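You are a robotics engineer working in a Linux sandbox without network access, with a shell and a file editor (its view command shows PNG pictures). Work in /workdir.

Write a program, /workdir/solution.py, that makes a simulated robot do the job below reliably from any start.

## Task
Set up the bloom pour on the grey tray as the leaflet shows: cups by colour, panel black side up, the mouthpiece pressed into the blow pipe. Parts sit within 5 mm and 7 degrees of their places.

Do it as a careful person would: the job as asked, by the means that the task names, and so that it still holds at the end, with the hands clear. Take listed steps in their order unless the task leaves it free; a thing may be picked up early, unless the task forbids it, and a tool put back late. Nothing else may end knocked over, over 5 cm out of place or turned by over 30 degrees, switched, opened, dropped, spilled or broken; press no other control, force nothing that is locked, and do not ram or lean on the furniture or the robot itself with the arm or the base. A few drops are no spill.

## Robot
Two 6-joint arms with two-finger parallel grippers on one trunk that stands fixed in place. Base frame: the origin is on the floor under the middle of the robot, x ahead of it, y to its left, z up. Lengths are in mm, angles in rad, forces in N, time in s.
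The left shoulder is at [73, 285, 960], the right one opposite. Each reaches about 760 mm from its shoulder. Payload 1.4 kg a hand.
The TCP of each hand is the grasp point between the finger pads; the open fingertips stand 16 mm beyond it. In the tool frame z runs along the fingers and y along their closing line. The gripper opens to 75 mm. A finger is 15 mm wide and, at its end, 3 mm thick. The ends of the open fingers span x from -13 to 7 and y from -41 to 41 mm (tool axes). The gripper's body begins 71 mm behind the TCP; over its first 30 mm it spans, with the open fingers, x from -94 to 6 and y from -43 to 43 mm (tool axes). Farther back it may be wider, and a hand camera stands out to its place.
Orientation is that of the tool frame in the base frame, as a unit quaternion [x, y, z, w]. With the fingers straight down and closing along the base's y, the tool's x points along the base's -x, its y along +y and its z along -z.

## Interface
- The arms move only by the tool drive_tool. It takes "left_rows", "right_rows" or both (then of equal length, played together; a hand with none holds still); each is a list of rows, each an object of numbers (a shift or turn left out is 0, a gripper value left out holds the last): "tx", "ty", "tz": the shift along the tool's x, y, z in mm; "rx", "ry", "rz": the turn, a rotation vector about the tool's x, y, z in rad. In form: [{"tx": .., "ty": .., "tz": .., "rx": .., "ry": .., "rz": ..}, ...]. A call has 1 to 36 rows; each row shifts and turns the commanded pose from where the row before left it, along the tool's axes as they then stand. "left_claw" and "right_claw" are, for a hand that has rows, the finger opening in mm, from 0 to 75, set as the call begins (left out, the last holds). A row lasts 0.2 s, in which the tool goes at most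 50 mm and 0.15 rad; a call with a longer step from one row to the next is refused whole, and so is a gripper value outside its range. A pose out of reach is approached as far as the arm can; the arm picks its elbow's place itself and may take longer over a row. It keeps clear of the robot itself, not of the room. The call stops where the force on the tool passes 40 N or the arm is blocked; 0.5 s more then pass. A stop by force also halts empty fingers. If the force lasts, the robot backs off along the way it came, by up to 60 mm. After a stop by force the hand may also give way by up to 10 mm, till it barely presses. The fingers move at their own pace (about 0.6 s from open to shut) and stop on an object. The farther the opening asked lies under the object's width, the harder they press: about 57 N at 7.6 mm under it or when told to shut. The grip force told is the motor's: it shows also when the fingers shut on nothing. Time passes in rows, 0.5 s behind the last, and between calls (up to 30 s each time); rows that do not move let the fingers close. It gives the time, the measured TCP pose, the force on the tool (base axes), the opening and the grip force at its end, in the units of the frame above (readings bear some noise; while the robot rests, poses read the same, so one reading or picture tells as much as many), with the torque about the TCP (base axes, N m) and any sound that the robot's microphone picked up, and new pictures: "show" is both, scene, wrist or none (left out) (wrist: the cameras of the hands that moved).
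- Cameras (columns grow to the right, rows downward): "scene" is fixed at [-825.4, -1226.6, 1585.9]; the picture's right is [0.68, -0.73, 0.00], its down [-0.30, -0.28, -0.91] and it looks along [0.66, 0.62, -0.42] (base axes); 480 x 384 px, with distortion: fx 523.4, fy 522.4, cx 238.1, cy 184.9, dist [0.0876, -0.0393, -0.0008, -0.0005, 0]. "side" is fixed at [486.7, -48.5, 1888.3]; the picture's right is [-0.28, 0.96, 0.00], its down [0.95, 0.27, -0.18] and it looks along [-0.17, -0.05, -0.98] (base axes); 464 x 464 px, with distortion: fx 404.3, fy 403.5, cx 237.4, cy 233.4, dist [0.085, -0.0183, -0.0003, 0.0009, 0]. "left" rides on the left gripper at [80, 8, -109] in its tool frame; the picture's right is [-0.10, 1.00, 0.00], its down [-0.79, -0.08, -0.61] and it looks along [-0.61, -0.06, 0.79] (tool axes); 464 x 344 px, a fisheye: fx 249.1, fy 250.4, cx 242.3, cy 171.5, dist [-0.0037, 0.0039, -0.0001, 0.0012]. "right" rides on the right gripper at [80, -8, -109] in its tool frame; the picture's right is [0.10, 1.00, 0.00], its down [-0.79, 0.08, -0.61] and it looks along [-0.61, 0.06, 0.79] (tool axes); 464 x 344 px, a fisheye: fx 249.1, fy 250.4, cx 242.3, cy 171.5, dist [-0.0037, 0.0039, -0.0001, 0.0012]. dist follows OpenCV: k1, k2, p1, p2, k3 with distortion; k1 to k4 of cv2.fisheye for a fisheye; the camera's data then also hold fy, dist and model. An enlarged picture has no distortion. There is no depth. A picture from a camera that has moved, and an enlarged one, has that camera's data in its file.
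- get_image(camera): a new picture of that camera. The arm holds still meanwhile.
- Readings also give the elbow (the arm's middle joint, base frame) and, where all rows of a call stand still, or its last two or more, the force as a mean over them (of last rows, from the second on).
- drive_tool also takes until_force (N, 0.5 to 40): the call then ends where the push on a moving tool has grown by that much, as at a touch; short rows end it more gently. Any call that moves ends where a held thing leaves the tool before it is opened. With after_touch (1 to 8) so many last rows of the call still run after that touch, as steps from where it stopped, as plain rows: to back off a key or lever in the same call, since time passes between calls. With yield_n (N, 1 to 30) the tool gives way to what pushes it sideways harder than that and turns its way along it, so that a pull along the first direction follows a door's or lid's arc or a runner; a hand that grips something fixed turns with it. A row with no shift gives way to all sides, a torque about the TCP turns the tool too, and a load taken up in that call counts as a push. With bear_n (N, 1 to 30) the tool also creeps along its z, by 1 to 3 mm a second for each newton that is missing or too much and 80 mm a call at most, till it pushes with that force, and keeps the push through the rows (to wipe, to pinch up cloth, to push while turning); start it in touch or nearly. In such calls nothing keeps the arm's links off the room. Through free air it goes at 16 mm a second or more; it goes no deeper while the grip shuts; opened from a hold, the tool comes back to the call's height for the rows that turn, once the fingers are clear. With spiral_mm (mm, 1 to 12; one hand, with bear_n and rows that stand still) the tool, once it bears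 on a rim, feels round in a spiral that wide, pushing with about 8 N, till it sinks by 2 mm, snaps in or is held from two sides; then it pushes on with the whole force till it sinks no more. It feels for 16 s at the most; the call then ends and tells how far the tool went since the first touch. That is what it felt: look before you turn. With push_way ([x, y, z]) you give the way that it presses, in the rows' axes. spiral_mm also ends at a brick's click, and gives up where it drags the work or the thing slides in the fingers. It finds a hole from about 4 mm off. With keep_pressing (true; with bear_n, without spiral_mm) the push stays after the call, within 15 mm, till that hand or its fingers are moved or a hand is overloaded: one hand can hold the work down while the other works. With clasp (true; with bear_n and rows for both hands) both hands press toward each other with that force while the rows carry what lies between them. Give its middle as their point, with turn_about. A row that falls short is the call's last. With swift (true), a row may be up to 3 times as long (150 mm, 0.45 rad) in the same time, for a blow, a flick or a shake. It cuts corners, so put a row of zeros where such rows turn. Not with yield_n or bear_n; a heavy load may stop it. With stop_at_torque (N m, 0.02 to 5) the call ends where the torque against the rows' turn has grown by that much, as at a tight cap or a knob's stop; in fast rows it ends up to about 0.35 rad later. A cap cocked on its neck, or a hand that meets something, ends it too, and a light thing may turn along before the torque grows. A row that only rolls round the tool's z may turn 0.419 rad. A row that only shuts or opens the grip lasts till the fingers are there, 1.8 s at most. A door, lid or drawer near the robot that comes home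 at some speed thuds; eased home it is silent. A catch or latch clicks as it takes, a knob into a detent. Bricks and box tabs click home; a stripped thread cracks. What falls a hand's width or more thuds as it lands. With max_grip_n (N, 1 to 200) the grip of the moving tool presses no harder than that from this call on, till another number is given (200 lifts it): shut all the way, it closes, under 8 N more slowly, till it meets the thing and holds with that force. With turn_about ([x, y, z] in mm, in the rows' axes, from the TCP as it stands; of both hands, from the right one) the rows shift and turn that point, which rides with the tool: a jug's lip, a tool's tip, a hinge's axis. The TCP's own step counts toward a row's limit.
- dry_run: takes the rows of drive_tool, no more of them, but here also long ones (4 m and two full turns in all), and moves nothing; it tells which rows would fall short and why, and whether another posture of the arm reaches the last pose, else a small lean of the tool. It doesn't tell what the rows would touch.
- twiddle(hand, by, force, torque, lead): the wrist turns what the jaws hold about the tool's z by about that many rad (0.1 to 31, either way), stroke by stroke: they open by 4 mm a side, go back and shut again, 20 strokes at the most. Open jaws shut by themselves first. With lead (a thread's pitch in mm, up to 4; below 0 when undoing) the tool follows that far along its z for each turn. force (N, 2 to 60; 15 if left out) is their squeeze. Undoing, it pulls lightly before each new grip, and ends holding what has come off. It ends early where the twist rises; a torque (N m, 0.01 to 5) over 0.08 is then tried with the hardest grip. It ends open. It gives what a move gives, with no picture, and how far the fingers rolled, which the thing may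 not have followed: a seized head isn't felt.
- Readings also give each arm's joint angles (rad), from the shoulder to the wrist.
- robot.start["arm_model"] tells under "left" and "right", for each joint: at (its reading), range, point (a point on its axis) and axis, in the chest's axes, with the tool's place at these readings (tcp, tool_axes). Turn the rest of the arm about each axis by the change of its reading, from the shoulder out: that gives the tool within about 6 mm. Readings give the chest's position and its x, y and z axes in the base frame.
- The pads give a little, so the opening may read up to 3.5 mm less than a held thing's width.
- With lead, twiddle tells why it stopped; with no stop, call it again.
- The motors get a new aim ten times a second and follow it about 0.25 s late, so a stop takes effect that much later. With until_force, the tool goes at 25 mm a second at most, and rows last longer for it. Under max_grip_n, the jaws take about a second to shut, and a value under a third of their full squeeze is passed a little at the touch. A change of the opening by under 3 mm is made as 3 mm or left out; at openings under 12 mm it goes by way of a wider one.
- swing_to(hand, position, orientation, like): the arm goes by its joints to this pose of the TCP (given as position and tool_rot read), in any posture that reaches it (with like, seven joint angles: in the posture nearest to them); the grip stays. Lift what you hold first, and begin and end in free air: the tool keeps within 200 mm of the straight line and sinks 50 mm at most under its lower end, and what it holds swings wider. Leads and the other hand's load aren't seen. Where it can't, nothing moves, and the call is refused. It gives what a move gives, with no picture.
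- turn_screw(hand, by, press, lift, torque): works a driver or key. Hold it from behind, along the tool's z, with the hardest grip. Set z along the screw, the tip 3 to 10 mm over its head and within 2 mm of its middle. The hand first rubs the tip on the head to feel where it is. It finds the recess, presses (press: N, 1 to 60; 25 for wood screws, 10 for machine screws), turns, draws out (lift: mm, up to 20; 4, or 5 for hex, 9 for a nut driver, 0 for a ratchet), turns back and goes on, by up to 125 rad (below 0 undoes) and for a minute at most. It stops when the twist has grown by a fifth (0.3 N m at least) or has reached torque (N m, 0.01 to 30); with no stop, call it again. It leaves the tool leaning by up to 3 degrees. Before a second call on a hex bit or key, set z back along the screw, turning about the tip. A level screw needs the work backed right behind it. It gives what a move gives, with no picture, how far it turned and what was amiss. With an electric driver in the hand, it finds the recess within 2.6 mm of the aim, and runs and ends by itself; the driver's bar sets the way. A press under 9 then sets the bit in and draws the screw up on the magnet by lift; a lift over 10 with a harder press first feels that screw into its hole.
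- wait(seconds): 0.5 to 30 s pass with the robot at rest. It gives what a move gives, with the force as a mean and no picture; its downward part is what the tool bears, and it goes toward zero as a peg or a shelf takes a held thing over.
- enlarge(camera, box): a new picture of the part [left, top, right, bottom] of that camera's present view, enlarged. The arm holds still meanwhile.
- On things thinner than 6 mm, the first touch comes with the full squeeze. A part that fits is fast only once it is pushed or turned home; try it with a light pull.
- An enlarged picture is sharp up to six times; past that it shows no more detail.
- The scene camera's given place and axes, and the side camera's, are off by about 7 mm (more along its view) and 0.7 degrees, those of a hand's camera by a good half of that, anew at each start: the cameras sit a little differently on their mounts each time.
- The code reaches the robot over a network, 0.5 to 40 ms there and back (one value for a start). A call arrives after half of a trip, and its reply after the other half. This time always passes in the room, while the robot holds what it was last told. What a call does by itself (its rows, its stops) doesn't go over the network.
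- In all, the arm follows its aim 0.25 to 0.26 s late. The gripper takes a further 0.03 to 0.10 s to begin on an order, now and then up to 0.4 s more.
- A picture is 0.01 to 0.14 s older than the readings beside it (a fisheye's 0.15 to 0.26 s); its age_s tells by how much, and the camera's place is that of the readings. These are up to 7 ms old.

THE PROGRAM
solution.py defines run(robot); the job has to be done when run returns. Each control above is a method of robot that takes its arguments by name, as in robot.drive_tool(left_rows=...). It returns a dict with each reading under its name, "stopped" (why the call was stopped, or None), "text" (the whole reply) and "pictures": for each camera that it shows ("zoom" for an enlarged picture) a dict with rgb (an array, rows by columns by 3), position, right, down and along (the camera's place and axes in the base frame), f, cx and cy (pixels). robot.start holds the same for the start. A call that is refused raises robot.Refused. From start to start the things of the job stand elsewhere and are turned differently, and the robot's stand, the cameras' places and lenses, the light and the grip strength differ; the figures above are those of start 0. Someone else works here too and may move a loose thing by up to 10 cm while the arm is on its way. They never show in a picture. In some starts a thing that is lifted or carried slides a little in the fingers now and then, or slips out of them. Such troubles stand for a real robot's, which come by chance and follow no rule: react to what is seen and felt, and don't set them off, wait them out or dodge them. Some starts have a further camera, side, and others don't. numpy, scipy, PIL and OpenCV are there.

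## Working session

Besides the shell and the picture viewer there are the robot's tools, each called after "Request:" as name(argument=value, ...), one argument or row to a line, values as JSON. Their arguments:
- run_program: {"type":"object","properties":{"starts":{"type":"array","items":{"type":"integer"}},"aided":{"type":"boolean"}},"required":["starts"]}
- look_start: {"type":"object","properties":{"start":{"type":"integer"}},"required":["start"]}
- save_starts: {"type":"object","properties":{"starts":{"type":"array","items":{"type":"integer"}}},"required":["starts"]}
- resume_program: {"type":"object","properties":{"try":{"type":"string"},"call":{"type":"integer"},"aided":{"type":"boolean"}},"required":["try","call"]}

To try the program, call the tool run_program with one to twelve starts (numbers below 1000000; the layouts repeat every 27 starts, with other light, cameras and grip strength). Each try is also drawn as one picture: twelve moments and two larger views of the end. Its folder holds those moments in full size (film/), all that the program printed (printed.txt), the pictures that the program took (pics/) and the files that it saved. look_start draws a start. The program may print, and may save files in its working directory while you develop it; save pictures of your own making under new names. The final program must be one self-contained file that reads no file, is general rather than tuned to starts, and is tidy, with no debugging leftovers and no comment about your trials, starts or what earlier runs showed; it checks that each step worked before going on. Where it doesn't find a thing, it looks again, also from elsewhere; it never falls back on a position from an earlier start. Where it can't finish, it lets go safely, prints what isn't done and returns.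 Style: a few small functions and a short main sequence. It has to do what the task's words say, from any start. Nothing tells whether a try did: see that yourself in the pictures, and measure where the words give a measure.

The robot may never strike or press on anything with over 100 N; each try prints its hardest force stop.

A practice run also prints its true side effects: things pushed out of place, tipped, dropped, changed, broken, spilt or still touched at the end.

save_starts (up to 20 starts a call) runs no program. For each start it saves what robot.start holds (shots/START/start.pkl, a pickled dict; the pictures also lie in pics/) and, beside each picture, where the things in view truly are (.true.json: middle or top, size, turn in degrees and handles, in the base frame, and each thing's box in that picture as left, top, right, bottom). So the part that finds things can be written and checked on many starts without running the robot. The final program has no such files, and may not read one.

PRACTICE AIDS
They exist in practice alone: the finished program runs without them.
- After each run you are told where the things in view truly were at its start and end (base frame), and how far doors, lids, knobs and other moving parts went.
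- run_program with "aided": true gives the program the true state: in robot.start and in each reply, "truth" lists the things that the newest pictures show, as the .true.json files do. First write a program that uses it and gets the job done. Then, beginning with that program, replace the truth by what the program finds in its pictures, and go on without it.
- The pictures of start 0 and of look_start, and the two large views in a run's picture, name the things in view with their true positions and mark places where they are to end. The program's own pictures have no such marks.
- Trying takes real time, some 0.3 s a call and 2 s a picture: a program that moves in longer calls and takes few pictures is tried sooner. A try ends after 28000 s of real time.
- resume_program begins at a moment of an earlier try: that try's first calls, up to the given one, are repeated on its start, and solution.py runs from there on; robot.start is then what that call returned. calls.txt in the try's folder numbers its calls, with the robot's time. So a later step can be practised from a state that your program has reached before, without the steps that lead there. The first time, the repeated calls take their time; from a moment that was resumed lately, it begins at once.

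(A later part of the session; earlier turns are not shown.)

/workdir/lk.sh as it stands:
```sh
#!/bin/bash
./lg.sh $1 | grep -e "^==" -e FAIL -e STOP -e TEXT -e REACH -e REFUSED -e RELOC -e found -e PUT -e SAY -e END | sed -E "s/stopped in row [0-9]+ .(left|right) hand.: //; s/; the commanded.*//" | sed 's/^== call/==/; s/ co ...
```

```bash
cd /workdir && cat src/f_find.py && cat src/e_bench.py
```

```text
# ---------------------------------------------------------------- looking, and finding the tray and the parts

def find_tray(bench, hand):
    """Finds the tray under the hand, and so gives the arm's model its first correction."""
    for position, yaw in (((220, -200, 40), -20), ((280, -260, 50), -40), ((200, -120, 50), 0)):
        hand.move(hand.own(position, yaw, 0))
        if not hand.find_fingers():
            continue
        view, offsets, guesses = hand.picture(), grid_offsets(140, 180, 5), []
        for turned in turn(2, np.radians(np.arange(-12, 13, 3))):
            scores = match_scores(view, placed(bench.marks.outline(view.pose[:3, 3])[::4], turned), 3, offsets)
            guesses.append((scores.max(), shift(offsets[scores.argmax()]) @ turned))
        pose = max(guesses, key=lambda guess: guess[0])[1]
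        for _ in range(2):
            fit = Fit([view], bench.marks, pose, doubt(20, 5), (), WIDE)
            pose = fit.pose
        if fit.seen > 150 and fit.share > 0.55:
            weight, camera = np.linalg.inv(doubt(3, 1)), inverse(pose) @ view.pose
            for k in range(4):
                hand.learn(weight, weight @ step_between(np.eye(4), hand.camera @ inverse(camera)), doubt(8 / 2 ** k, 3 / 2 ** k))
            hand.calibrate([view], bench.marks, (), FIT_NOISE)
            return
    raise Trouble("the tray was not found")


def glance(bench, hand, points=None):
    """The hand's picture, or its part round some points, with all that the robot itself screens."""
    view = hand.picture(points)
    view.screens += [solid.at(inverse(view.pose)) for solid in bench.robot_parts(hand)]
    return view


def look(bench, hand, points=np.zeros((0, 3))):
    """A picture, and an enlargement of the points if it shows them.

    The arm's model is corrected by the tray's marks and, where few of them show, by the things that stand about.
    """
    views = [glance(bench, hand)]
    if len(shown := points[views[0].holds(views[0].pixels(points), -10)]) > 1:
        views.append(glance(bench, hand, shown))
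    bench.follow_loads()
    fit = hand.calibrate(views, bench.marks, bench.solids(), FIT_NOISE)
    if not fit.good or fit.seen < 180:
        bench.follow_loads()
        standing = [thing for thing in bench.things if thing.kind in (CUP, POT, BOTTLE) and thing.steady]
        hand.calibrate(views[:1], together(standing), bench.solids(*standing) + bench.fixtures, doubt(0.8, 0.15))
    for view in views:
        view.pose = hand.camera
    bench.follow_loads()
    return views


def together(things):
    shape = Shape()
    for thing in things:
        shape.add(thing.shape, thing.pose)
    return shape


SIGHT = np.array([-0.34, 0.0, 0.94])


def go_to_see(bench, hand, points, distance, earlier=(), *without):
    """Takes the hand to where it sees the points and the tray well, away from the places of earlier views."""
    middle = np.mean(points, 0)
    turns = np.array([pointing(yaw, pitch) for yaw in ALL_ROUND for pitch in np.radians((-30, -15, 0, 15, 30, 45))])
    poses = np.vstack([shift(middle) @ turns @ shift(-share * distance * SIGHT - hand.mount[:3, 3]) for share in (0.85, 1, 1.2)])
    poses = poses[bench.slack(hand, poses, hand.gap, bench.obstacles(hand)) > 10]
    marks, solids, costs = bench.marks.outline(900 * Z)[::12, POINT], bench.solids(*without) + bench.robot_parts(hand), []
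    for pose in poses:
        hand.lens.pose = pose @ hand.mount
        eye = hand.lens.pose[:3, 3]
        shown, tray = (np.mean(hand.lens.shows(each, 10) & ~hidden(each, eye, solids, 0)) for each in (points, marks))
        sameness = sum(np.exp(-np.linalg.norm(eye - view.pose[:3, 3]) / 90) for view in earlier)
        effort = np.linalg.norm(step_between(hand.pose, pose) * np.repeat((1, 150), 3)) / 1500
        slant = 1 - unit(eye - middle)[2]
        costs.append(2 * sameness + effort + 2 * slant + np.linalg.norm(eye - middle) / distance - 2 * min(0.4, tray) - 3 * shown)
    for pose in poses[np.argsort(costs)[:5]]:
        try:
            bench.travel(hand, pose)
        except NoWay:
            continue
        return
    raise NoWay(f"the {hand.side} arm finds no place to look from")


def look_over(bench, hand, spot, half, earlier, *without):
    """A picture of a square of the board."""
    go_to_see(bench, hand, patch(spot, half), 220 + half, earlier, *without)
    return look(bench, hand)[0]


def patch(middle, half):
    return grid_offsets(half, half, half / 2) + (*middle[:2], 20)


def explore(bench, hand):
    """Calibrates the arm over the tray, and returns views of its side of the board."""
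    find_tray(bench, hand)
    views = []
    for x, y in ((0, 0), (0, 60), (-60, 290), (60, 290), (-60, 310), (80, 310)):
        views.append(look_over(bench, hand, (x, y * hand.sign), 105, views))
    bench.park(hand)
    return views


TILE = 45


def within_sight(views, point):
    return [view for view in views if np.linalg.norm(view.pose[:3, 3] - point) < 520]


def likely_poses(views, shape, tiles, yaws, others):
    """For each tile and yaw the pose where the shape matches the views best; the best come first."""
    offsets, guesses = grid_offsets(TILE // 2 - 1, TILE // 2 - 1, 3), []
    for tile, yaw in itertools.product(tiles, yaws):
        pose, scores = shift(tile) @ turn(2, yaw), np.zeros(len(offsets))
        for view in within_sight(views, tile):
            edges = visible_edges(view, shape, pose, others)
            sparse = edges[::len(edges) // 60 + 1]
            if len(edges):
                scores += match_scores(view, placed(sparse, pose), 2, offsets) * len(edges) / len(sparse)
        guesses.append((-scores.max(), shift(offsets[scores.argmax()]) @ pose))
    return [pose for _, pose in sorted(guesses, key=lambda guess: guess[0])]


STANDING, PROPPED = doubt((5, 5, 0.5), (0.3, 0.3, 15)), doubt((3, 3, 2.5), (3.5, 3.5, 1))


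def search(bench, views, kind, shape, tiles, count, *lost):
    """The poses of up to `count` standing things of a shape, apart from the known ones; a lost one may stand on something."""
    others, tried, found = bench.solids(*lost), [np.full(3, np.inf)], []
    taken = [thing.pose[:3, 3] for thing in bench.things if thing not in lost]
    yaws = np.arange(0, np.pi, np.pi / 5) if kind in (PANEL, STICK) else [0]
    leniency = 0.16 if lost and kind is POT else 0
    for pose in likely_poses(views, shape, tiles, yaws, others):
        if len(tried) <= 2 * count + 6 and np.linalg.norm(np.array(tried) - pose[:3, 3], axis=1).min() > 9:
            tried.append(pose[:3, 3])
            near = within_sight(views, pose[:3, 3])
            fits = [Fit(near, shape, Fit(near, shape, pose, STANDING, others).pose, STANDING, others)]
            if lost and not kind.holder:
                fits.append(Fit(near, shape, best_fit(near, shape, raised(pose, 5), PROPPED, others).pose, PROPPED, others))
            for fit, pose, trust in zip(fits, (upright(fits[0].pose), fits[-1].pose), (1, 0.8)):
                match = pose_scores(near, shape, fit.pose, np.zeros((1, 6)), others, 0.5)[0]
                if fit.seen > 60 and fit.share > 0.55 - leniency and match > (0.28 - leniency) * fit.expected:
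                    found.append((match * fit.share * trust, pose))
    poses = []
    for _, pose in sorted(found, key=lambda each: -each[0]):
        if len(poses) < count and all(np.linalg.norm(pose[:3, 3] - spot) > 22 for spot in taken):
            poses.append(pose)
            taken.append(pose[:3, 3])
    return poses


LID_COLOURS = {"yellow": (0.9, 0.9, 0.2), "pink": (0.85, 0.2, 0.45), "purple": (0.4, 0.25, 0.75),
               "white": (1, 1, 1), "black": (0.2, 0.2, 0.2)}


def lid_colour(bench, views, cup):
    """The colour of the lid's middle against its white rim, from the views that glint least."""
    ratios = []
    for view in within_sight(views, cup.pose[:3, 3]):
        circles = [carry(cup.pose, radius * spokes(24) + 50 * Z) for radius in (15.5, 22)]
        shown = view.shows(circles[1]) & ~hidden(circles[1], view.pose[:3, 3], bench.solids(cup), 1)
        if shown.mean() > 0.6:
            middle, rim = (np.median(view.colours(view.pixels(circle[shown])), 0) for circle in circles)
            ratios.append(middle / rim)
    return np.percentile(ratios, 25, axis=0) if ratios else np.full(3, 0.6)


def with_slot_found(views, pose, others):
    """The pose of a cup, turned to where the views from above show its slot."""
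    steps = np.outer(np.radians(sorted(range(-90, 90, 3), key=abs)), np.r_[0, 0, 0, Z])
    steep = [view for view in views if unit(view.pose[:3, 3] - carry(pose, [50 * Z])[0])[2] > 0.3]
    return pose @ moved_by(steps[pose_scores(steep, slot_shape(), pose, steps, others, 0.8).argmax()])


def name_cups(bench, views):
    cups = bench.all(CUP)
    colours = np.array([lid_colour(bench, views, cup) for cup in cups])
    for k, paint in zip(*linear_sum_assignment(((colours[:, None] - list(LID_COLOURS.values())) ** 2).sum(2))):
        cup = cups[k]
        cup.paint = list(LID_COLOURS)[paint]
        cup.shape = cup_shape(cup.paint, slot=True)
        cup.put(with_slot_found(within_sight(views, cup.pose[:3, 3]), cup.pose, bench.solids(cup)))


def reconcile(bench, views):
    """Lets the views and the things found in them correct each other."""
    landmarks = together(bench.things).add(bench.marks)
    for view in views:
        if (fit := Fit([view], landmarks, np.eye(4), doubt(2, 0.4), bench.holders)).good:
            view.pose = inverse(fit.pose) @ view.pose
    for thing in bench.things:
        near = within_sight(views, thing.pose[:3, 3])
        if thing.kind is STICK:
            follow_holder(bench, near, thing)
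        elif (fit := Fit(near, thing.shape, thing.pose, doubt((2, 2, 0.2), (0.2, 0.2, 4)), bench.solids(thing))).good:
            thing.put(upright(fit.pose))


def find_things(bench, views, tiles):
    """Adds the things that are still missing, as far as the views show them; tells whether all are there."""
    for kind in KINDS * 2:
        if (missing := kind.count - len(bench.all(kind))):
            for pose in search(bench, views, kind, kind.sought, tiles + kind.level * Z, missing):
                bench.add(Thing(kind, pose))
            reconcile(bench, views)
    return all(len(bench.all(kind)) == kind.count for kind in KINDS)


def survey(bench):
    """Finds the tray and every part, with more views of the board for as long as a part is missing."""
    views = [view for hand in bench.hands for view in explore(bench, hand)]
    tiles = grid_offsets(4 * TILE, 10 * TILE, TILE)
    beside_tray = tiles[np.abs(tiles[:, 1]) > 150]
    for y in (380, 230, 300, 80, None):
        if find_things(bench, views, beside_tray if y == 380 else tiles):
            name_cups(bench, views)
            bench.unexplored = []
            return
        for hand in bench.hands if y else ():
            for x in (-100, 100):
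                views.append(look_over(bench, hand, (x, y * hand.sign), 70, views))
            bench.park(hand)
    raise Trouble("not found: " + ", ".join(kind.name for kind in KINDS if len(bench.all(kind)) < kind.count))


# ---------------------------------------------------------------- keeping track of the parts

def outline_points(thing):
    return carry(thing.pose, thing.kind.skin)


def follow_holder(bench, views, stick):
    """A stick's own outline tells little of its turn, but the holder that it stands in does."""
    foot = carry(stick.pose, [15 * Z])
    others = [solid for solid in bench.solids() if solid.distance(foot)[0] > 0 or solid in stick.solids]
    fit = best_fit(views, STICK.holder, upright(stick.pose), doubt((2.5, 2.5, 1), (0.3, 0.3, 6)), others)
    if fit.good:
        stick.put(upright(fit.pose))


def refit(bench, views, thing):
    """Measures a resting thing anew, near where it was; returns the fit."""
    others, wobble = bench.solids(thing) + bench.fixtures, max(thing.kind.wobble, 0.4 * np.degrees(lean(thing.pose)))
    if thing.kind is STICK and not (thing.place and thing.place.base):
        follow_holder(bench, views, thing)
    spread = doubt((2.5, 2.5, 1), (wobble, wobble, 0.7 if thing.kind is STICK else 5))
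    fit = best_fit(views, thing.shape, thing.pose, spread, others)
    if fit.good and thing.kind is CUP and not (thing.steady and thing.place):
        turned = with_slot_found(views, fit.pose, others)
        fit = Fit(views, thing.shape, turned, doubt(1, (0.2, 0.2, 4)), others)
    if fit.good:
        thing.put(fit.pose)
        thing.steady = True
    return fit


def measure_hold(bench, views, hand):
    """Measures how the thing sits in the fingers.

    It can slide along the pads and swing about their line, which shows only as long as its foot is in the picture.
    """
    thing = hand.held
    squeeze = np.diag([1, 0.95 if thing.kind is POT else 1, 1, 1])
    shape = Shape().add(thing.shape, squeeze @ hand.hold)
    free = 1 if hand.sees(hand.hold[:3, 3]) else 0.1
    spread = doubt(3, 1.2) if thing.kind is PANEL else doubt((1.5 * free, 0.6, 1.5 * free), (0.8, 2.5 * free, 1))
    fit = best_fit(views, shape, hand.pose, spread, bench.solids(thing) + bench.fixtures)
    if fit.good:
        hand.hold = inverse(hand.pose) @ fit.pose @ hand.hold
        thing.put(hand.pose @ hand.hold)
    return fit


def is_gone(bench, views, thing):
    spread = doubt(1.5, (thing.kind.wobble, thing.kind.wobble, 0.5))
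    return best_fit(views, thing.shape, thing.pose, spread, bench.solids(thing) + bench.fixtures).refuted


def sightings(bench, views, thing, within):
    """The pose, if any, where the views show the thing standing, up to so far (mm) from where it was."""
    tiles = grid_offsets(4 * TILE, 10 * TILE, TILE)
    tiles[:, 2] = np.where(over_tray(tiles), PANEL_PLACE[2] if thing.kind is PANEL else FLOOR, thing.kind.level)
    near = tiles[np.linalg.norm((tiles - thing.pose[:3, 3])[:, :2], axis=1) < within]
    return search(bench, views, thing.kind, cup_shape(thing.paint) if thing.paint else thing.kind.sought, near, 1, thing)


def found_at(bench, views, thing, pose, sighted=False):
    last = thing.pose
    thing.put(pose)
    if refit(bench, views, thing).good or sighted:
        thing.place = thing.place if pose is last else None
        return True
    thing.put(last)
    return False


def relocate(bench, thing, *hints):
    """Looks for a thing that was not seen where it should be: there and around first, then all over the board."""
    spot, views, thing.steady = thing.pose[:3, 3] * (1, 1, 0), [], False
    bench.unexplored = [Solid(box(spot - (130, 130, 0), spot + (130, 130, thing.kind.level + np.ptp(thing.kind.corners[:, 2]))))]
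    hands = sorted(bench.hands, key=lambda hand: -hand.sign * spot[1])
    looks = [(hands[0], spot)] * 3 + [(hand, (x, y * hand.sign)) for hand in hands for y in (300, 60) for x in (-70, 70)]
    for count, (hand, at) in enumerate(looks):
        bench.park(bench.other(hand))
        views.append(look_over(bench, hand, at, 100, views, thing))
< truncated lines 310-311 >
... [thing.pose])
                or count and any(found_at(bench, views, thing, pose, True) for pose in sightings(bench, views, thing, within))
                or count == 2 and thing.place and not is_gone(bench, views, thing)):
            bench.unexplored = []
            return
    raise Lost(f"the {thing} was not found again")
# ---------------------------------------------------------------- the parts and the ways to grasp them

ALL_ROUND = np.radians(np.arange(0, 360, 15))
ABOVE_TAPER = 20.0


def grasps_from_above(heights, least, most, yaws=ALL_ROUND, beyond=0):
    """Grasps as (tool in the thing's frame, cost); the fingers close on a level line, so far `beyond` the TCP."""
    return [(shift(height * Z) @ pointing(yaw, np.radians(pitch)) @ shift(-beyond * Z), abs(pitch) / 10 + rank / 2)
            for rank, height in enumerate(heights) for pitch in range(least, most + 1, 10) for yaw in yaws]


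def grasps_at_rim():
    """The panel by its faces, near either end, with the rim well short of the palm."""
    grasps, rim = [], spokes(120) * (75, 110, 1)
    for end, angle, skew, roll in itertools.product((90, 270), range(-30, 51, 10), range(-40, 31, 10), (-90, 90)):
        point = (62, 96, 0) * turn(2, np.radians(end + angle))[:3, 0]
        inward = np.arctan2(-point[1], -point[0]) + np.radians(skew)
        tool = shift(point + 3 * Z) @ pointing(inward, np.pi / 2) @ turn(2, np.radians(roll))
        x, _, z = carry(inverse(tool), rim).T
        if z[(x < 7) & (x > finger_back(z))].min() > -28 and z[(x < 8) & (x > -94)].min() > -42:
            grasps.append((tool, (abs(angle) + abs(skew)) / 20))
    return grasps


def straight_postures(tools, *_):
    """Postures as (tools where the fingers shut or open, tools where they come and go, cost)."""
    return [(tools, tools, 0)]


def wedged_postures(tools, *_):
    """The hand stops above the narrow end of a pot."""
    return [(tools, raised(tools, ABOVE_TAPER), 0)]


def tipped_postures(tools, on_tray, letting_go):
    """The hand comes in steeply, and its lower finger tips the panel over the far edge of what it lies on.

    Let go on a steep slope, the panel slides on, so it is then let go short of its place.
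    """
    ahead = turn(2, np.arctan2(tools[:, 1, 2], tools[:, 0, 2]))
    hinge = ahead @ shift((80 if on_tray else 42) * X)
    for tip, steeper in ((8, 4), (12, 10), (15, 4), (15, 11), (18, 4), (18, 10), (21, 4), (21, 11)):
        short = 20 if on_tray and letting_go and tip > 15 else 0
        level = ahead @ shift(-short * X) @ inverse(ahead) @ tools
        rim = shift(level[:, :3, 3]) @ ahead @ shift(-20 * X)
        entries = rim @ shift(-10 * Z) @ turn(1, np.radians(tip + steeper)) @ shift(37.5 * Z) @ inverse(rim) @ level
        yield hinge @ turn(1, np.radians(tip)) @ inverse(hinge) @ level, entries, (tip + short) / 4


@dataclass(eq=False)
class Kind:
    """`lift` frees it from its holder, `back` frees the fingers from it, `spins` counts its equal turns."""
    name: str
    count: int
    shape: Shape
    grasps: list
    width: float
    opening: float
    release: float
    force: float
    lift: float
    back: float
    spins: int
    holder: Shape = None
    postures: object = straight_postures

    def __post_init__(self):
        self.tools, self.costs = (np.array(column) for column in zip(*self.grasps))
        self.corners = np.vstack([solid.corners for solid in self.shape.solids])
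        self.skin = np.vstack([self.shape.outline(eye)[::6, POINT] for eye in 900 * (np.eye(3) + 0.1)])
        self.level = -min(solid.low[2] for solid in self.holder.solids) if self.holder else 0
        stands_in_holder = self.holder and not self.level
        self.wobble = 2.5 if stands_in_holder else 0.3
        self.sought = Shape().add(self.shape).add(self.holder) if stands_in_holder else self.shape


def round_holder(radius, top):
    return Shape().body(lathe((radius, 0), (radius, top)), ANY)


CUP = Kind("cup", 5, cup_shape(), grasps_from_above([44, 52], -20, 50), 50, 68, 62, 20, 35, 45, 2)
BOTTLE = Kind("bottle", 1, bottle_shape(), grasps_from_above([42], -20, 50), 28, 56, 46, 15, 35, 60, 8)
POT = Kind("pot", 3, pot_shape(), grasps_from_above([46], -10, 40, beyond=10), 63, 75, 75, 1.0, 35, 20, 8, None, wedged_postures)
PANEL = Kind("panel", 1, panel_shape(), grasps_at_rim(), 6, 75, 75, 200, 35, 45, 2,
             Shape().body(box((-50, -45, -55), (50, 45, 0))), tipped_postures)
STICK = Kind("stick", 5, stick_shape(), grasps_from_above([100, 88, 110, 119], 0, 70, (0, np.pi)), 2, 22, 16, 200, 45, 70, 2,
             stick_holder_shape())
PIPE = Kind("pipe", 1, pipe_shape(), grasps_from_above([137], 0, 60), 23, 44, 38, 15, 52, 45, 8, round_holder(15, 36))
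MOUTHPIECE = Kind("mouthpiece", 1, mouthpiece_shape(), grasps_from_above([62], 0, 60), 11.6, 32, 26, 200, 47, 55, 8,
                  round_holder(13.7, 31))
POT_HULL = np.vstack([np.interp(z, (0, 11, 60), (47, 40, 31)) * spokes(28) + z * Z for z in range(0, 61, 6)])
KINDS = (POT, CUP, BOTTLE, PANEL, PIPE, STICK, MOUTHPIECE)


class Thing:
    def __init__(self, kind, pose):
        self.kind, self.shape, self.paint, self.place = kind, kind.shape, None, None
        self.steady, self.shunned = True, np.zeros((2, len(kind.tools)))
        self.put(pose)

    def put(self, pose):
        self.pose, self.solids = pose, self.shape.at(pose)

    def __str__(self):
        return f"{self.paint} {self.kind.name}" if self.paint else self.kind.name


@dataclass(eq=False)
class Place:
    """Where a thing is to rest, on the tray or in a `base`; it goes `depth` deep into what holds it.

    `leeway` lists slightly different poses that the place also takes, which can be spent on reach;
    `limits` are the offset (mm) and turn (degrees) up to which the thing counts as sitting there.
    """
    offset: np.ndarray
    depth: float = 0.0
    tolerance: float = 1.5
    base: Thing = None
    paint: str = None
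    snaps: bool = False
    leeway: tuple = ()
    limits: tuple = (3.8, 5.5)

    @property
    def pose(self):
        return self.offset if self.base is None else self.base.pose @ self.offset


# ---------------------------------------------------------------- the bench, and free ways over it

BOARD = np.array([175.0, 415.0, 0.0])
AMPLE, TIGHT = 16.0, 1.0


def over_tray(points):
    return (np.abs(points[..., :2]) < (150, 165)).all(-1)


def surroundings():
    """The board, the side wall, the post, the leaflet with the shelf behind it, and the cloths."""
    boxes = [((-200, -900, -60), (600, 900, 0)), ((-600, 440, -60), (600, 600, 900)), ((50, -500, 0), (100, -451, 900)),
             ((210, 215, 0), (500, 440, 95)), ((265, -500, 0), (500, -200, 95))]
    leaflet = [(x, y, z) for x, z in ((212, 0), (212, 10), (420, 370), (600, 370), (600, 0)) for y in (-215, 215)]
    return [Solid(box(*corners)) for corners in boxes] + [Solid(np.array(leaflet, float))]


def way_to(node, before):
    """The chain of nodes that ends in this one, given the one before each."""
    return way_to(before[node], before) + [node] if before[node] >= 0 else [node]


class Bench:
    """What is known of the things and obstacles, and the two hands that work among them."""

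    def __init__(self, hands):
        self.hands, self.things = hands, []
        self.marks, raised_parts = tray_shape()
        self.fixtures, self.room = list(raised_parts.solids), surroundings()
        self.holders, self.homes = [], {kind: [] for kind in KINDS}
        self.unexplored = [Solid(box(-BOARD, BOARD + 140 * Z))]
        self.random = np.random.default_rng(0)

    def add(self, thing):
        self.things.append(thing)
        if thing.kind.holder:
            self.holders += thing.kind.holder.at(thing.pose)
        self.homes[thing.kind].append(thing.pose)

    def follow_loads(self):
        for hand in self.hands:
            if hand.held:
                hand.held.put(hand.pose @ hand.hold)

    def all(self, kind):
        return [thing for thing in self.things if thing.kind is kind]

    def other(self, hand):
        return next(each for each in self.hands if each is not hand)

    def solids(self, *without):
        things = [thing for thing in self.things if thing not in without]
        return [solid for thing in things for solid in thing.solids] + self.holders

    def robot_parts(self, hand):
        """The other arm and the platform that carries both."""
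        other = self.other(hand)
        centres, radii = other.balls(other.angles, other.gap)
        other_arm = Solid((centres[:, None] + (radii[:, None, None] + 15) * np.vstack([np.eye(3), -np.eye(3)])).reshape(-1, 3))
        return [other_arm, PLATFORM.at(hand.root(hand.errors) @ shift(-hand.shoulder))]

    def obstacles(self, hand, *without):
        return self.solids(*without) + self.fixtures + self.room + self.unexplored + self.robot_parts(hand)

    def slack(self, hand, poses, gap, obstacles, load=None):
        """The room (mm) that each tool pose leaves to obstacles and to the limits of the joints."""
        angles = hand.angles_for(poses)
        slack = np.minimum(AMPLE, 70 * joint_room(angles))
        reachable = slack > -3
        if not reachable.any():
            return slack
        centres, radii = hand.balls(angles[reachable], gap)
        radii = radii + np.clip(radii - 8, 0, 3)
        if load is not None:
            centres, radii = np.hstack([centres, carry(poses[reachable], load)]), np.r_[radii, np.zeros(len(load))]
        free = np.full(centres.shape[:2], AMPLE)
        low, high = centres - (radii + AMPLE)[:, None], centres + (radii + AMPLE)[:, None]
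        lowest, highest = low.min(1), high.max(1)
        for solid in obstacles:
            rows = np.flatnonzero(((lowest < solid.high) & (highest > solid.low)).all(1))
            if len(rows):
                row, ball = np.nonzero(((low[rows] < solid.high) & (high[rows] > solid.low)).all(2))
                near = rows[row], ball
                free[near] = np.minimum(free[near], solid.distance(centres[near]) - radii[ball])
        slack[reachable] = np.minimum.reduce([slack[reachable], hand.guard_room(angles[reachable], gap), free.min(1)])
        return slack

    def stations(self, hand, ends):
        """Poses that a way between two ends may pass through, none tilted otherwise than the ends."""
        poses = [raised(end, height) for end in ends for height in (30, 70, 120)]
        root, swings = hand.root(hand.errors), hand.angles_for(ends)[:, 0]
        for k in range(80):
            end, swing = ends[k % 2], self.random.uniform(swings.min() - 0.2, swings.max() + 0.2)
            far = turn(2, swing - swings[k % 2] + self.random.normal(0, 0.7)) @ end
            far[:3, 3] = (root @ turn(2, swing) @ shift((self.random.uniform(220, 560), 0, self.random.uniform(-110, 60))))[:3, 3]
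            near = turn(2, self.random.normal(0, 0.25)) @ end
            near[:3, 3] = 0.9 * end[:3, 3] + 0.1 * root[:3, 3] + self.random.normal((0, 0, 20), 30)
            poses += [far, near]
        return np.array(poses)

    def route(self, *trip):
        """A way with as much room as can be found; empty if there is none."""
        return next(filter(None, (self.route_with(room, *trip) for room in (13, 10, 7))), [])

    def route_with(self, room, hand, start, goal, gap, thing=None, hold=None):
        """The shortest way through random stations that leaves so much room (mm), except near its ends."""
        load = None if thing is None else carry(hold, thing.kind.skin)
        obstacles, ends = self.obstacles(hand, thing), np.array([start, goal])
        at_ends = self.slack(hand, ends, gap, obstacles, load)

        def free(poses):
            away = np.linalg.norm(poses[:, None, :3, 3] - ends[:, :3, 3], axis=2)
            wanted = np.minimum((at_ends + 0.1 * away).min(1) - 1, room)
            return self.slack(hand, poses, gap, obstacles, load) >= wanted

        def passable(a, b):
            poses = between(nodes[a], nodes[b], np.linspace(0, 1, int(lengths[a, b] / 14) + 2))
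            return np.abs(np.diff(hand.angles_for(poses), axis=0)).max() < 0.4 and free(poses).all()

        stations = self.stations(hand, ends)
        nodes = np.vstack([ends, stations[free(stations)][:50]])
        steps = step_between(nodes[:, None], nodes[None])
        lengths = np.linalg.norm(steps[..., :3], axis=2) + 150 * np.linalg.norm(steps[..., 3:], axis=2) + 20
        checked = set()
        while (before := dijkstra(lengths, indices=0, return_predecessors=True)[1])[1] >= 0:
            way = way_to(1, before)
            blocked = next((leg for leg in itertools.pairwise(way) if leg not in checked and not (checked.add(leg) or passable(*leg))), None)
            if blocked is None:
                return list(nodes[way[1:]])
            lengths[blocked] = lengths[blocked[::-1]] = np.inf
        return []

    def low_route(self, hand, goal):
        """Poses, and the room at each, that take a held pot over the clear ground between the things; none if it is hemmed in.

        A tapered pot pops out of the fingers when it slides, and from this height it lands on its feet.
        """
        ends = (np.array([hand.pose, goal]) @ hand.hold)[:, :3, 3] * (1, 1, 0)
        cells = grid_offsets(*BOARD[:2] - 25, 5)
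        away = np.linalg.norm(cells[:, None] - ends, axis=2)
        near = away.sum(1) < away.sum(1).min() + 170
        cells, away = cells[near], away[near]
        poses = between(hand.pose, goal, away[:, 0] / away.sum(1))
        poses[:, :3, 3] += cells + POT.lift * Z - (poses @ hand.hold)[:, :3, 3]
        room = self.slack(hand, poses, hand.gap, self.obstacles(hand, hand.held), carry(hand.hold, POT_HULL)).clip(0.1)
        a, b = KDTree(cells).query_pairs(12, output_type="ndarray").T
        costs = csr_array((np.linalg.norm(cells[a] - cells[b], axis=1) / np.minimum(room[a], room[b]) ** 2, (a, b)), (len(cells),) * 2)
        first, last = away.argmin(0)
        way = way_to(last, dijkstra(costs, directed=False, indices=first, return_predecessors=True)[1])[1:]
        if len(way) > 2 and room[way[2:]].min() > 2:
            return np.array([*poses[way[:-1]], goal]), room[way]
        return None

    def travel(self, hand, goal, **options):
        for _ in range(6):
            if hand.held and hand.held.kind is POT and (way := self.low_route(hand, goal)):
                stopped = hand.thread(*way)
            elif way := self.route(hand, hand.pose, goal, hand.gap, hand.held, hand.hold):
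                stopped = hand.move(*way, **options)
            else:
                continue
            if not stopped:
                return
            if not hand.false_alarm(stopped):
                raise (NoWay if stopped == "out of reach" else Trouble)(f"the {hand.side} arm was stopped: {stopped}")
        raise NoWay(f"the {hand.side} arm finds no free way")

    def park(self, hand):
        if apart(hand.pose, hand.rest) > 25:
            self.travel(hand, hand.rest, rests=0)
```

```bash
cd /workdir && ./lk.sh 075_start41 170 | head -70; cat sh2.py; cat mv2.py; cat src/g_plan.py; cat src/i_main.py
```

```text
== 34 t165 left purple cup [-50.3 -225.2] -> [112 0 5] c10 y-45 p20 h 52; P [1.6 0.4];
== 122 t315 left black cup [-50.2 -304.8] -> [112 126 5] c11 y-29 p30 h 52; P [0.6 0.4];
== 200 t428 left pink cup [-125 -304.9] -> [112 -63 5] c11 y-60 p30 h 52; RELOCATE yellow cup; SAY Giving up: the yellow cup was not found again; SAY Not done: cup, bottl

from off import *
import sys
# overlays of the tray marks and logged things on logged views: RUN cols scale idx...
LOG=pickle.load(open(sys.argv[1]+'/log.pkl','rb'))[0]
marks=tray_shape()[0]; K={k.name:k for k in (CUP,BOTTLE,POT,PANEL,STICK,PIPE,MOUTHPIECE)}
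k=float(sys.argv[3]); ims=[]
for i in [int(a) for a in sys.argv[4:]]:
    l=LOG[i]; v=logview(l); kk=k*464/v.rgb.shape[1]
    th=[]
    for n,p,pose in l['things']:
        t=Thing(K[n],pose)
        if p: t.shape=cup_shape(p,True)
        th.append(t)
    sol=[s for t in th for s in t.solids]
    im=draw(v,visible_edges(v,marks,np.eye(4),sol)[:,POINT],kk,(0,0,255),r=0.7)
    for t in th:
        e=visible_edges(v,t.shape,t.pose,[s for o in th if o is not t for s in o.solids])
        draw(v,carry(t.pose,e[:,POINT]),kk,(0,255,0),im,0.7)
    im=im[::-1,::-1].copy(); cv2.putText(im,f"{i} {l['tag'][:40]}",(3,14),0,0.5,(0,255,255),1); ims.append(im)
mont(ims,'v/a.png',int(sys.argv[2]),1)
import pickle,sys,numpy as np
np.set_printoptions(precision=0,suppress=True,linewidth=200)
M=pickle.load(open(sys.argv[1]+'/moves.pkl','rb')); a,b=map(int,sys.argv[2:4])
for m in M:
    if a<=m['call']<=b: print(m['call'],m['side'][0],len(m['aims']),f"t{m['t']:.1f}",'mot',m['motors']*1000,'aim-mot',(m['aims'][-1]-m['motors'])*1000,'F',np.array(m['force']),m['stopped'] or '')
# ---------------------------------------------------------------- choosing hands and grasps

HOVER = 16.0
EASY, SECOND_LEG, LEEWAY_COST, BLIND_COST = 22.0, 6.0, 3.0, 1.5


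@dataclass
class Stances:
    """For each grasp of a kind, relative to the resting thing: where the fingers shut or open, and where they pass."""
    costs: np.ndarray
    tools: np.ndarray
    entries: np.ndarray


def stances(bench, hand, thing, rest, lyings, height, letting_go):
    """For each grasp the best posture at a thing that rests in one of the `lyings`; the cost is infinite where room lacks."""
    kind, gap = thing.kind, thing.kind.release if letting_go else thing.kind.opening
    variants = [(lying @ tools, lying @ entries, cost + more) for lying, more in lyings
                for tools, entries, cost in kind.postures(kind.tools, over_tray(rest[:3, 3]), letting_go)]
    tools, entries, extra = (np.array(column) for column in zip(*variants))
    obstacles, slack = bench.obstacles(hand, thing), np.full(tools.shape[:2], AMPLE)
    passing = [rest @ entries @ shift(-share * kind.back * Z) for share in (1, 0.5, 0)]
    for poses in [rest @ tools, raised(rest @ tools, height), raised(rest @ tools, height / 2), *passing]:
        left = slack >= TIGHT
        slack[left] = np.minimum(slack[left], bench.slack(hand, poses[left], gap, obstacles))
    costs = np.where(slack >= TIGHT, 60 / (np.abs(slack) + 2), np.inf) + extra[:, None]
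    angles = hand.angles_for(raised(rest @ tools, height))
    costs += 0.5 * np.abs(angles[..., 5]) + 40 * overreach(angles) + BLIND_COST * ~hand.sees(inverse(kind.tools)[:, :3, 3])
    best = costs.argmin(0), np.arange(len(kind.tools))
    return Stances(costs[best], tools[best], entries[best])


def taking(bench, thing, rest):
    return {hand: stances(bench, hand, thing, rest, [(np.eye(4), 0)], thing.kind.lift, False) for hand in bench.hands}


def leaving(bench, thing, place):
    kind = thing.kind
    spins = turn(2, np.arange(kind.spins) * 2 * np.pi / kind.spins)
    lyings = [(spin, 0) for spin in spins] + [(play @ spin, LEEWAY_COST) for play in place.leeway for spin in spins]
    return {hand: stances(bench, hand, thing, place.pose, lyings, place.depth + HOVER, True) for hand in bench.hands}


class Leg:
    """One hand takes a thing from a resting pose and brings it to a place, by the best grasp not ruled out."""

    def __init__(self, thing, rest, place, starts, ends):
        self.thing, self.rest, self.place, self.starts, self.ends = thing, rest, place, starts, ends
        self.costs = np.array([starts[hand].costs + ends[hand].costs + thing.kind.costs for hand in starts]) + thing.shunned
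        self.costs += apart(rest, place.pose) / 40 if thing.kind is POT else 0
        self.select()

    def select(self):
        side, grasp = self.choice = np.unravel_index(self.costs.argmin(), self.costs.shape)
        self.cost, self.hand, self.grasp = self.costs.min(), list(self.starts)[side], self.thing.kind.tools[grasp]
        start, end = self.starts[self.hand], self.ends[self.hand]
        self.take, self.come, self.leave, self.go = (poses[grasp] for poses in (start.tools, start.entries, end.tools, end.entries))

    def undone(self):
        """The leg that puts the thing back where it was taken."""
        leg = copy.copy(self)
        leg.place, leg.leave, leg.go = Place(self.rest, self.thing.kind.lift - HOVER, 1.0), self.take, self.come
        return leg

    def has_route(self, bench):
        """Tells whether the thing can be carried so; if not, the next best grasp is selected."""
        kind = self.thing.kind
        lifted, above = raised(self.rest @ self.take, kind.lift), raised(self.place.pose @ self.leave, self.place.depth + HOVER)
        if bench.route(self.hand, lifted, above, kind.width, self.thing, inverse(self.grasp)):
            return True
        self.costs[self.choice] = np.inf
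        self.select()
        return False


def total(legs):
    return sum(leg.cost + SECOND_LEG for leg in legs) - SECOND_LEG


def slot_of(cup):
    slants = [shift(25 * Z) @ turn(0, tilt) @ turn(2, twist) @ shift(-25 * Z) for tilt in (-0.04, 0.04) for twist in (-0.06, 0.06)]
    return Place(shift(3 * Z) @ turn(2, np.pi / 2), 47, 0.8, cup, leeway=slants, limits=(12, 12))


def stops(bench, thing, place):
    """Places where the thing may be put down on its way, to be taken anew."""
    if thing.kind is STICK:
        taken = np.array([place.pose] + [stick.pose for stick in bench.all(STICK)])[:, :3, 3]
        slots = [Place(home, 30, 0.4) for home in bench.homes[STICK]] + [slot_of(cup) for cup in bench.all(CUP)]
        return [slot for slot in slots if np.linalg.norm(taken - slot.pose[:3, 3], axis=1).min() > 15]
    if thing.kind is PANEL:
        return [Place(place.pose @ shift(x * X) @ turn(2, yaw)) for x in (0, 30) for yaw in (-0.3, 0.0, 0.4)]
    spots = grid_offsets(140, 375, 25)
    spots[:, 2] = FLOOR * over_tray(spots)
    room = np.min([solid.distance(spots + 6 * Z) for solid in bench.solids(thing) + bench.fixtures], 0)
    spots = bench.random.permutation(spots[room > np.abs(thing.kind.corners[:, :2]).max() + 8])
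    return [] if thing.kind.holder else [Place(shift(spot) @ turn(2, bench.random.uniform(0, np.pi))) for spot in spots[:24]]


def choose(bench, pairs):
    """The easiest way, as one or two legs, to bring one of the things to its place; empty if there is none."""
    starts = {thing: taking(bench, thing, thing.pose) for thing in dict(pairs)}
    ends = {pair: leaving(bench, *pair) for pair in pairs}
    ways = [[Leg(thing, thing.pose, place, starts[thing], ends[thing, place])] for thing, place in pairs]
    detours = ([Leg(thing, thing.pose, stop, starts[thing], leaving(bench, thing, stop)),
                Leg(thing, stop.pose, place, taking(bench, thing, stop.pose), ends[thing, place])]
               for thing, place in pairs for stop in stops(bench, thing, place))
    for _ in range(30):
        if min(map(total, ways)) > EASY:
            ways.extend(detours)
        way = min(ways, key=total)
        if np.isinf(total(way)):
            break
        if all(leg.has_route(bench) for leg in way):
            return way
    return []
# ---------------------------------------------------------------- the job

def leaflet_steps(bench):
    """Each kind of part with its places, in the order of the leaflet."""
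    pipe, = bench.all(PIPE)
    return [(CUP, [Place(shift(at), 15, paint=paint) for paint, at in RINGS.items()]),
            (BOTTLE, [Place(shift(BOTTLE_RING), 16.5, 0.7)]),
            (POT, [Place(shift(at), 10) for at in DISCS]),
            (PANEL, [Place(shift(PANEL_PLACE), 0, 0.75, leeway=turn(2, np.radians([-2.5, 2.5])))]),
            (STICK, [slot_of(cup) for cup in bench.all(CUP)]),
            (PIPE, [Place(shift(SOCKET), 40, 0.8)]),
            (MOUTHPIECE, [Place(shift(128 * Z), 18, 0.6, pipe, snaps=True, limits=(9, 9))])]


def inspect(bench):
    """Looks over the tray from both sides, and finds anew what is not where it was put."""
    views = []
    for hand in bench.hands:
        views += [look_over(bench, hand, (x, 50 * hand.sign), 90, views) for x in (-50, 80)]
        bench.park(hand)
    refit(bench, views, *bench.all(PANEL))
    for thing in [thing for thing in bench.things if is_gone(bench, views, thing)]:
        relocate(bench, thing)


def not_done(bench):
    """The kinds of parts that do not yet fill their places."""
    if bench.unexplored and not bench.all(PIPE):
        return KINDS
    return [kind for kind, places in leaflet_steps(bench) if empty(bench, kind, places)]


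def give_up(bench):
    """Sets down what a hand still holds, as far as that goes, and takes both hands away."""
    for hand in bench.hands:
        with contextlib.suppress(Trouble, Lost, hand.robot.Refused):
            if hand.held:
                hand.move(raised(hand.pose, -outline_points(hand.held)[:, 2].min()), pace=4)
                hand.held = None
                hand.grip(75)
            bench.park(hand)


def run(robot):
    bench = Bench([Hand(robot, side) for side in ("left", "right")])
    try:
        for hand in reversed(bench.hands):
            hand.move(hand.rest, rests=0)
        survey(bench)
        for _ in range(3):
            for kind, places in leaflet_steps(bench):
                fill(bench, kind, places)
            inspect(bench)
            if not not_done(bench):
                print("The bloom pour is set up.")
                return
    except (Trouble, Lost, robot.Refused) as trouble:
        print("Giving up:", trouble)
        give_up(bench)
    print("Not done:", ", ".join(kind.name for kind in not_done(bench)))
```

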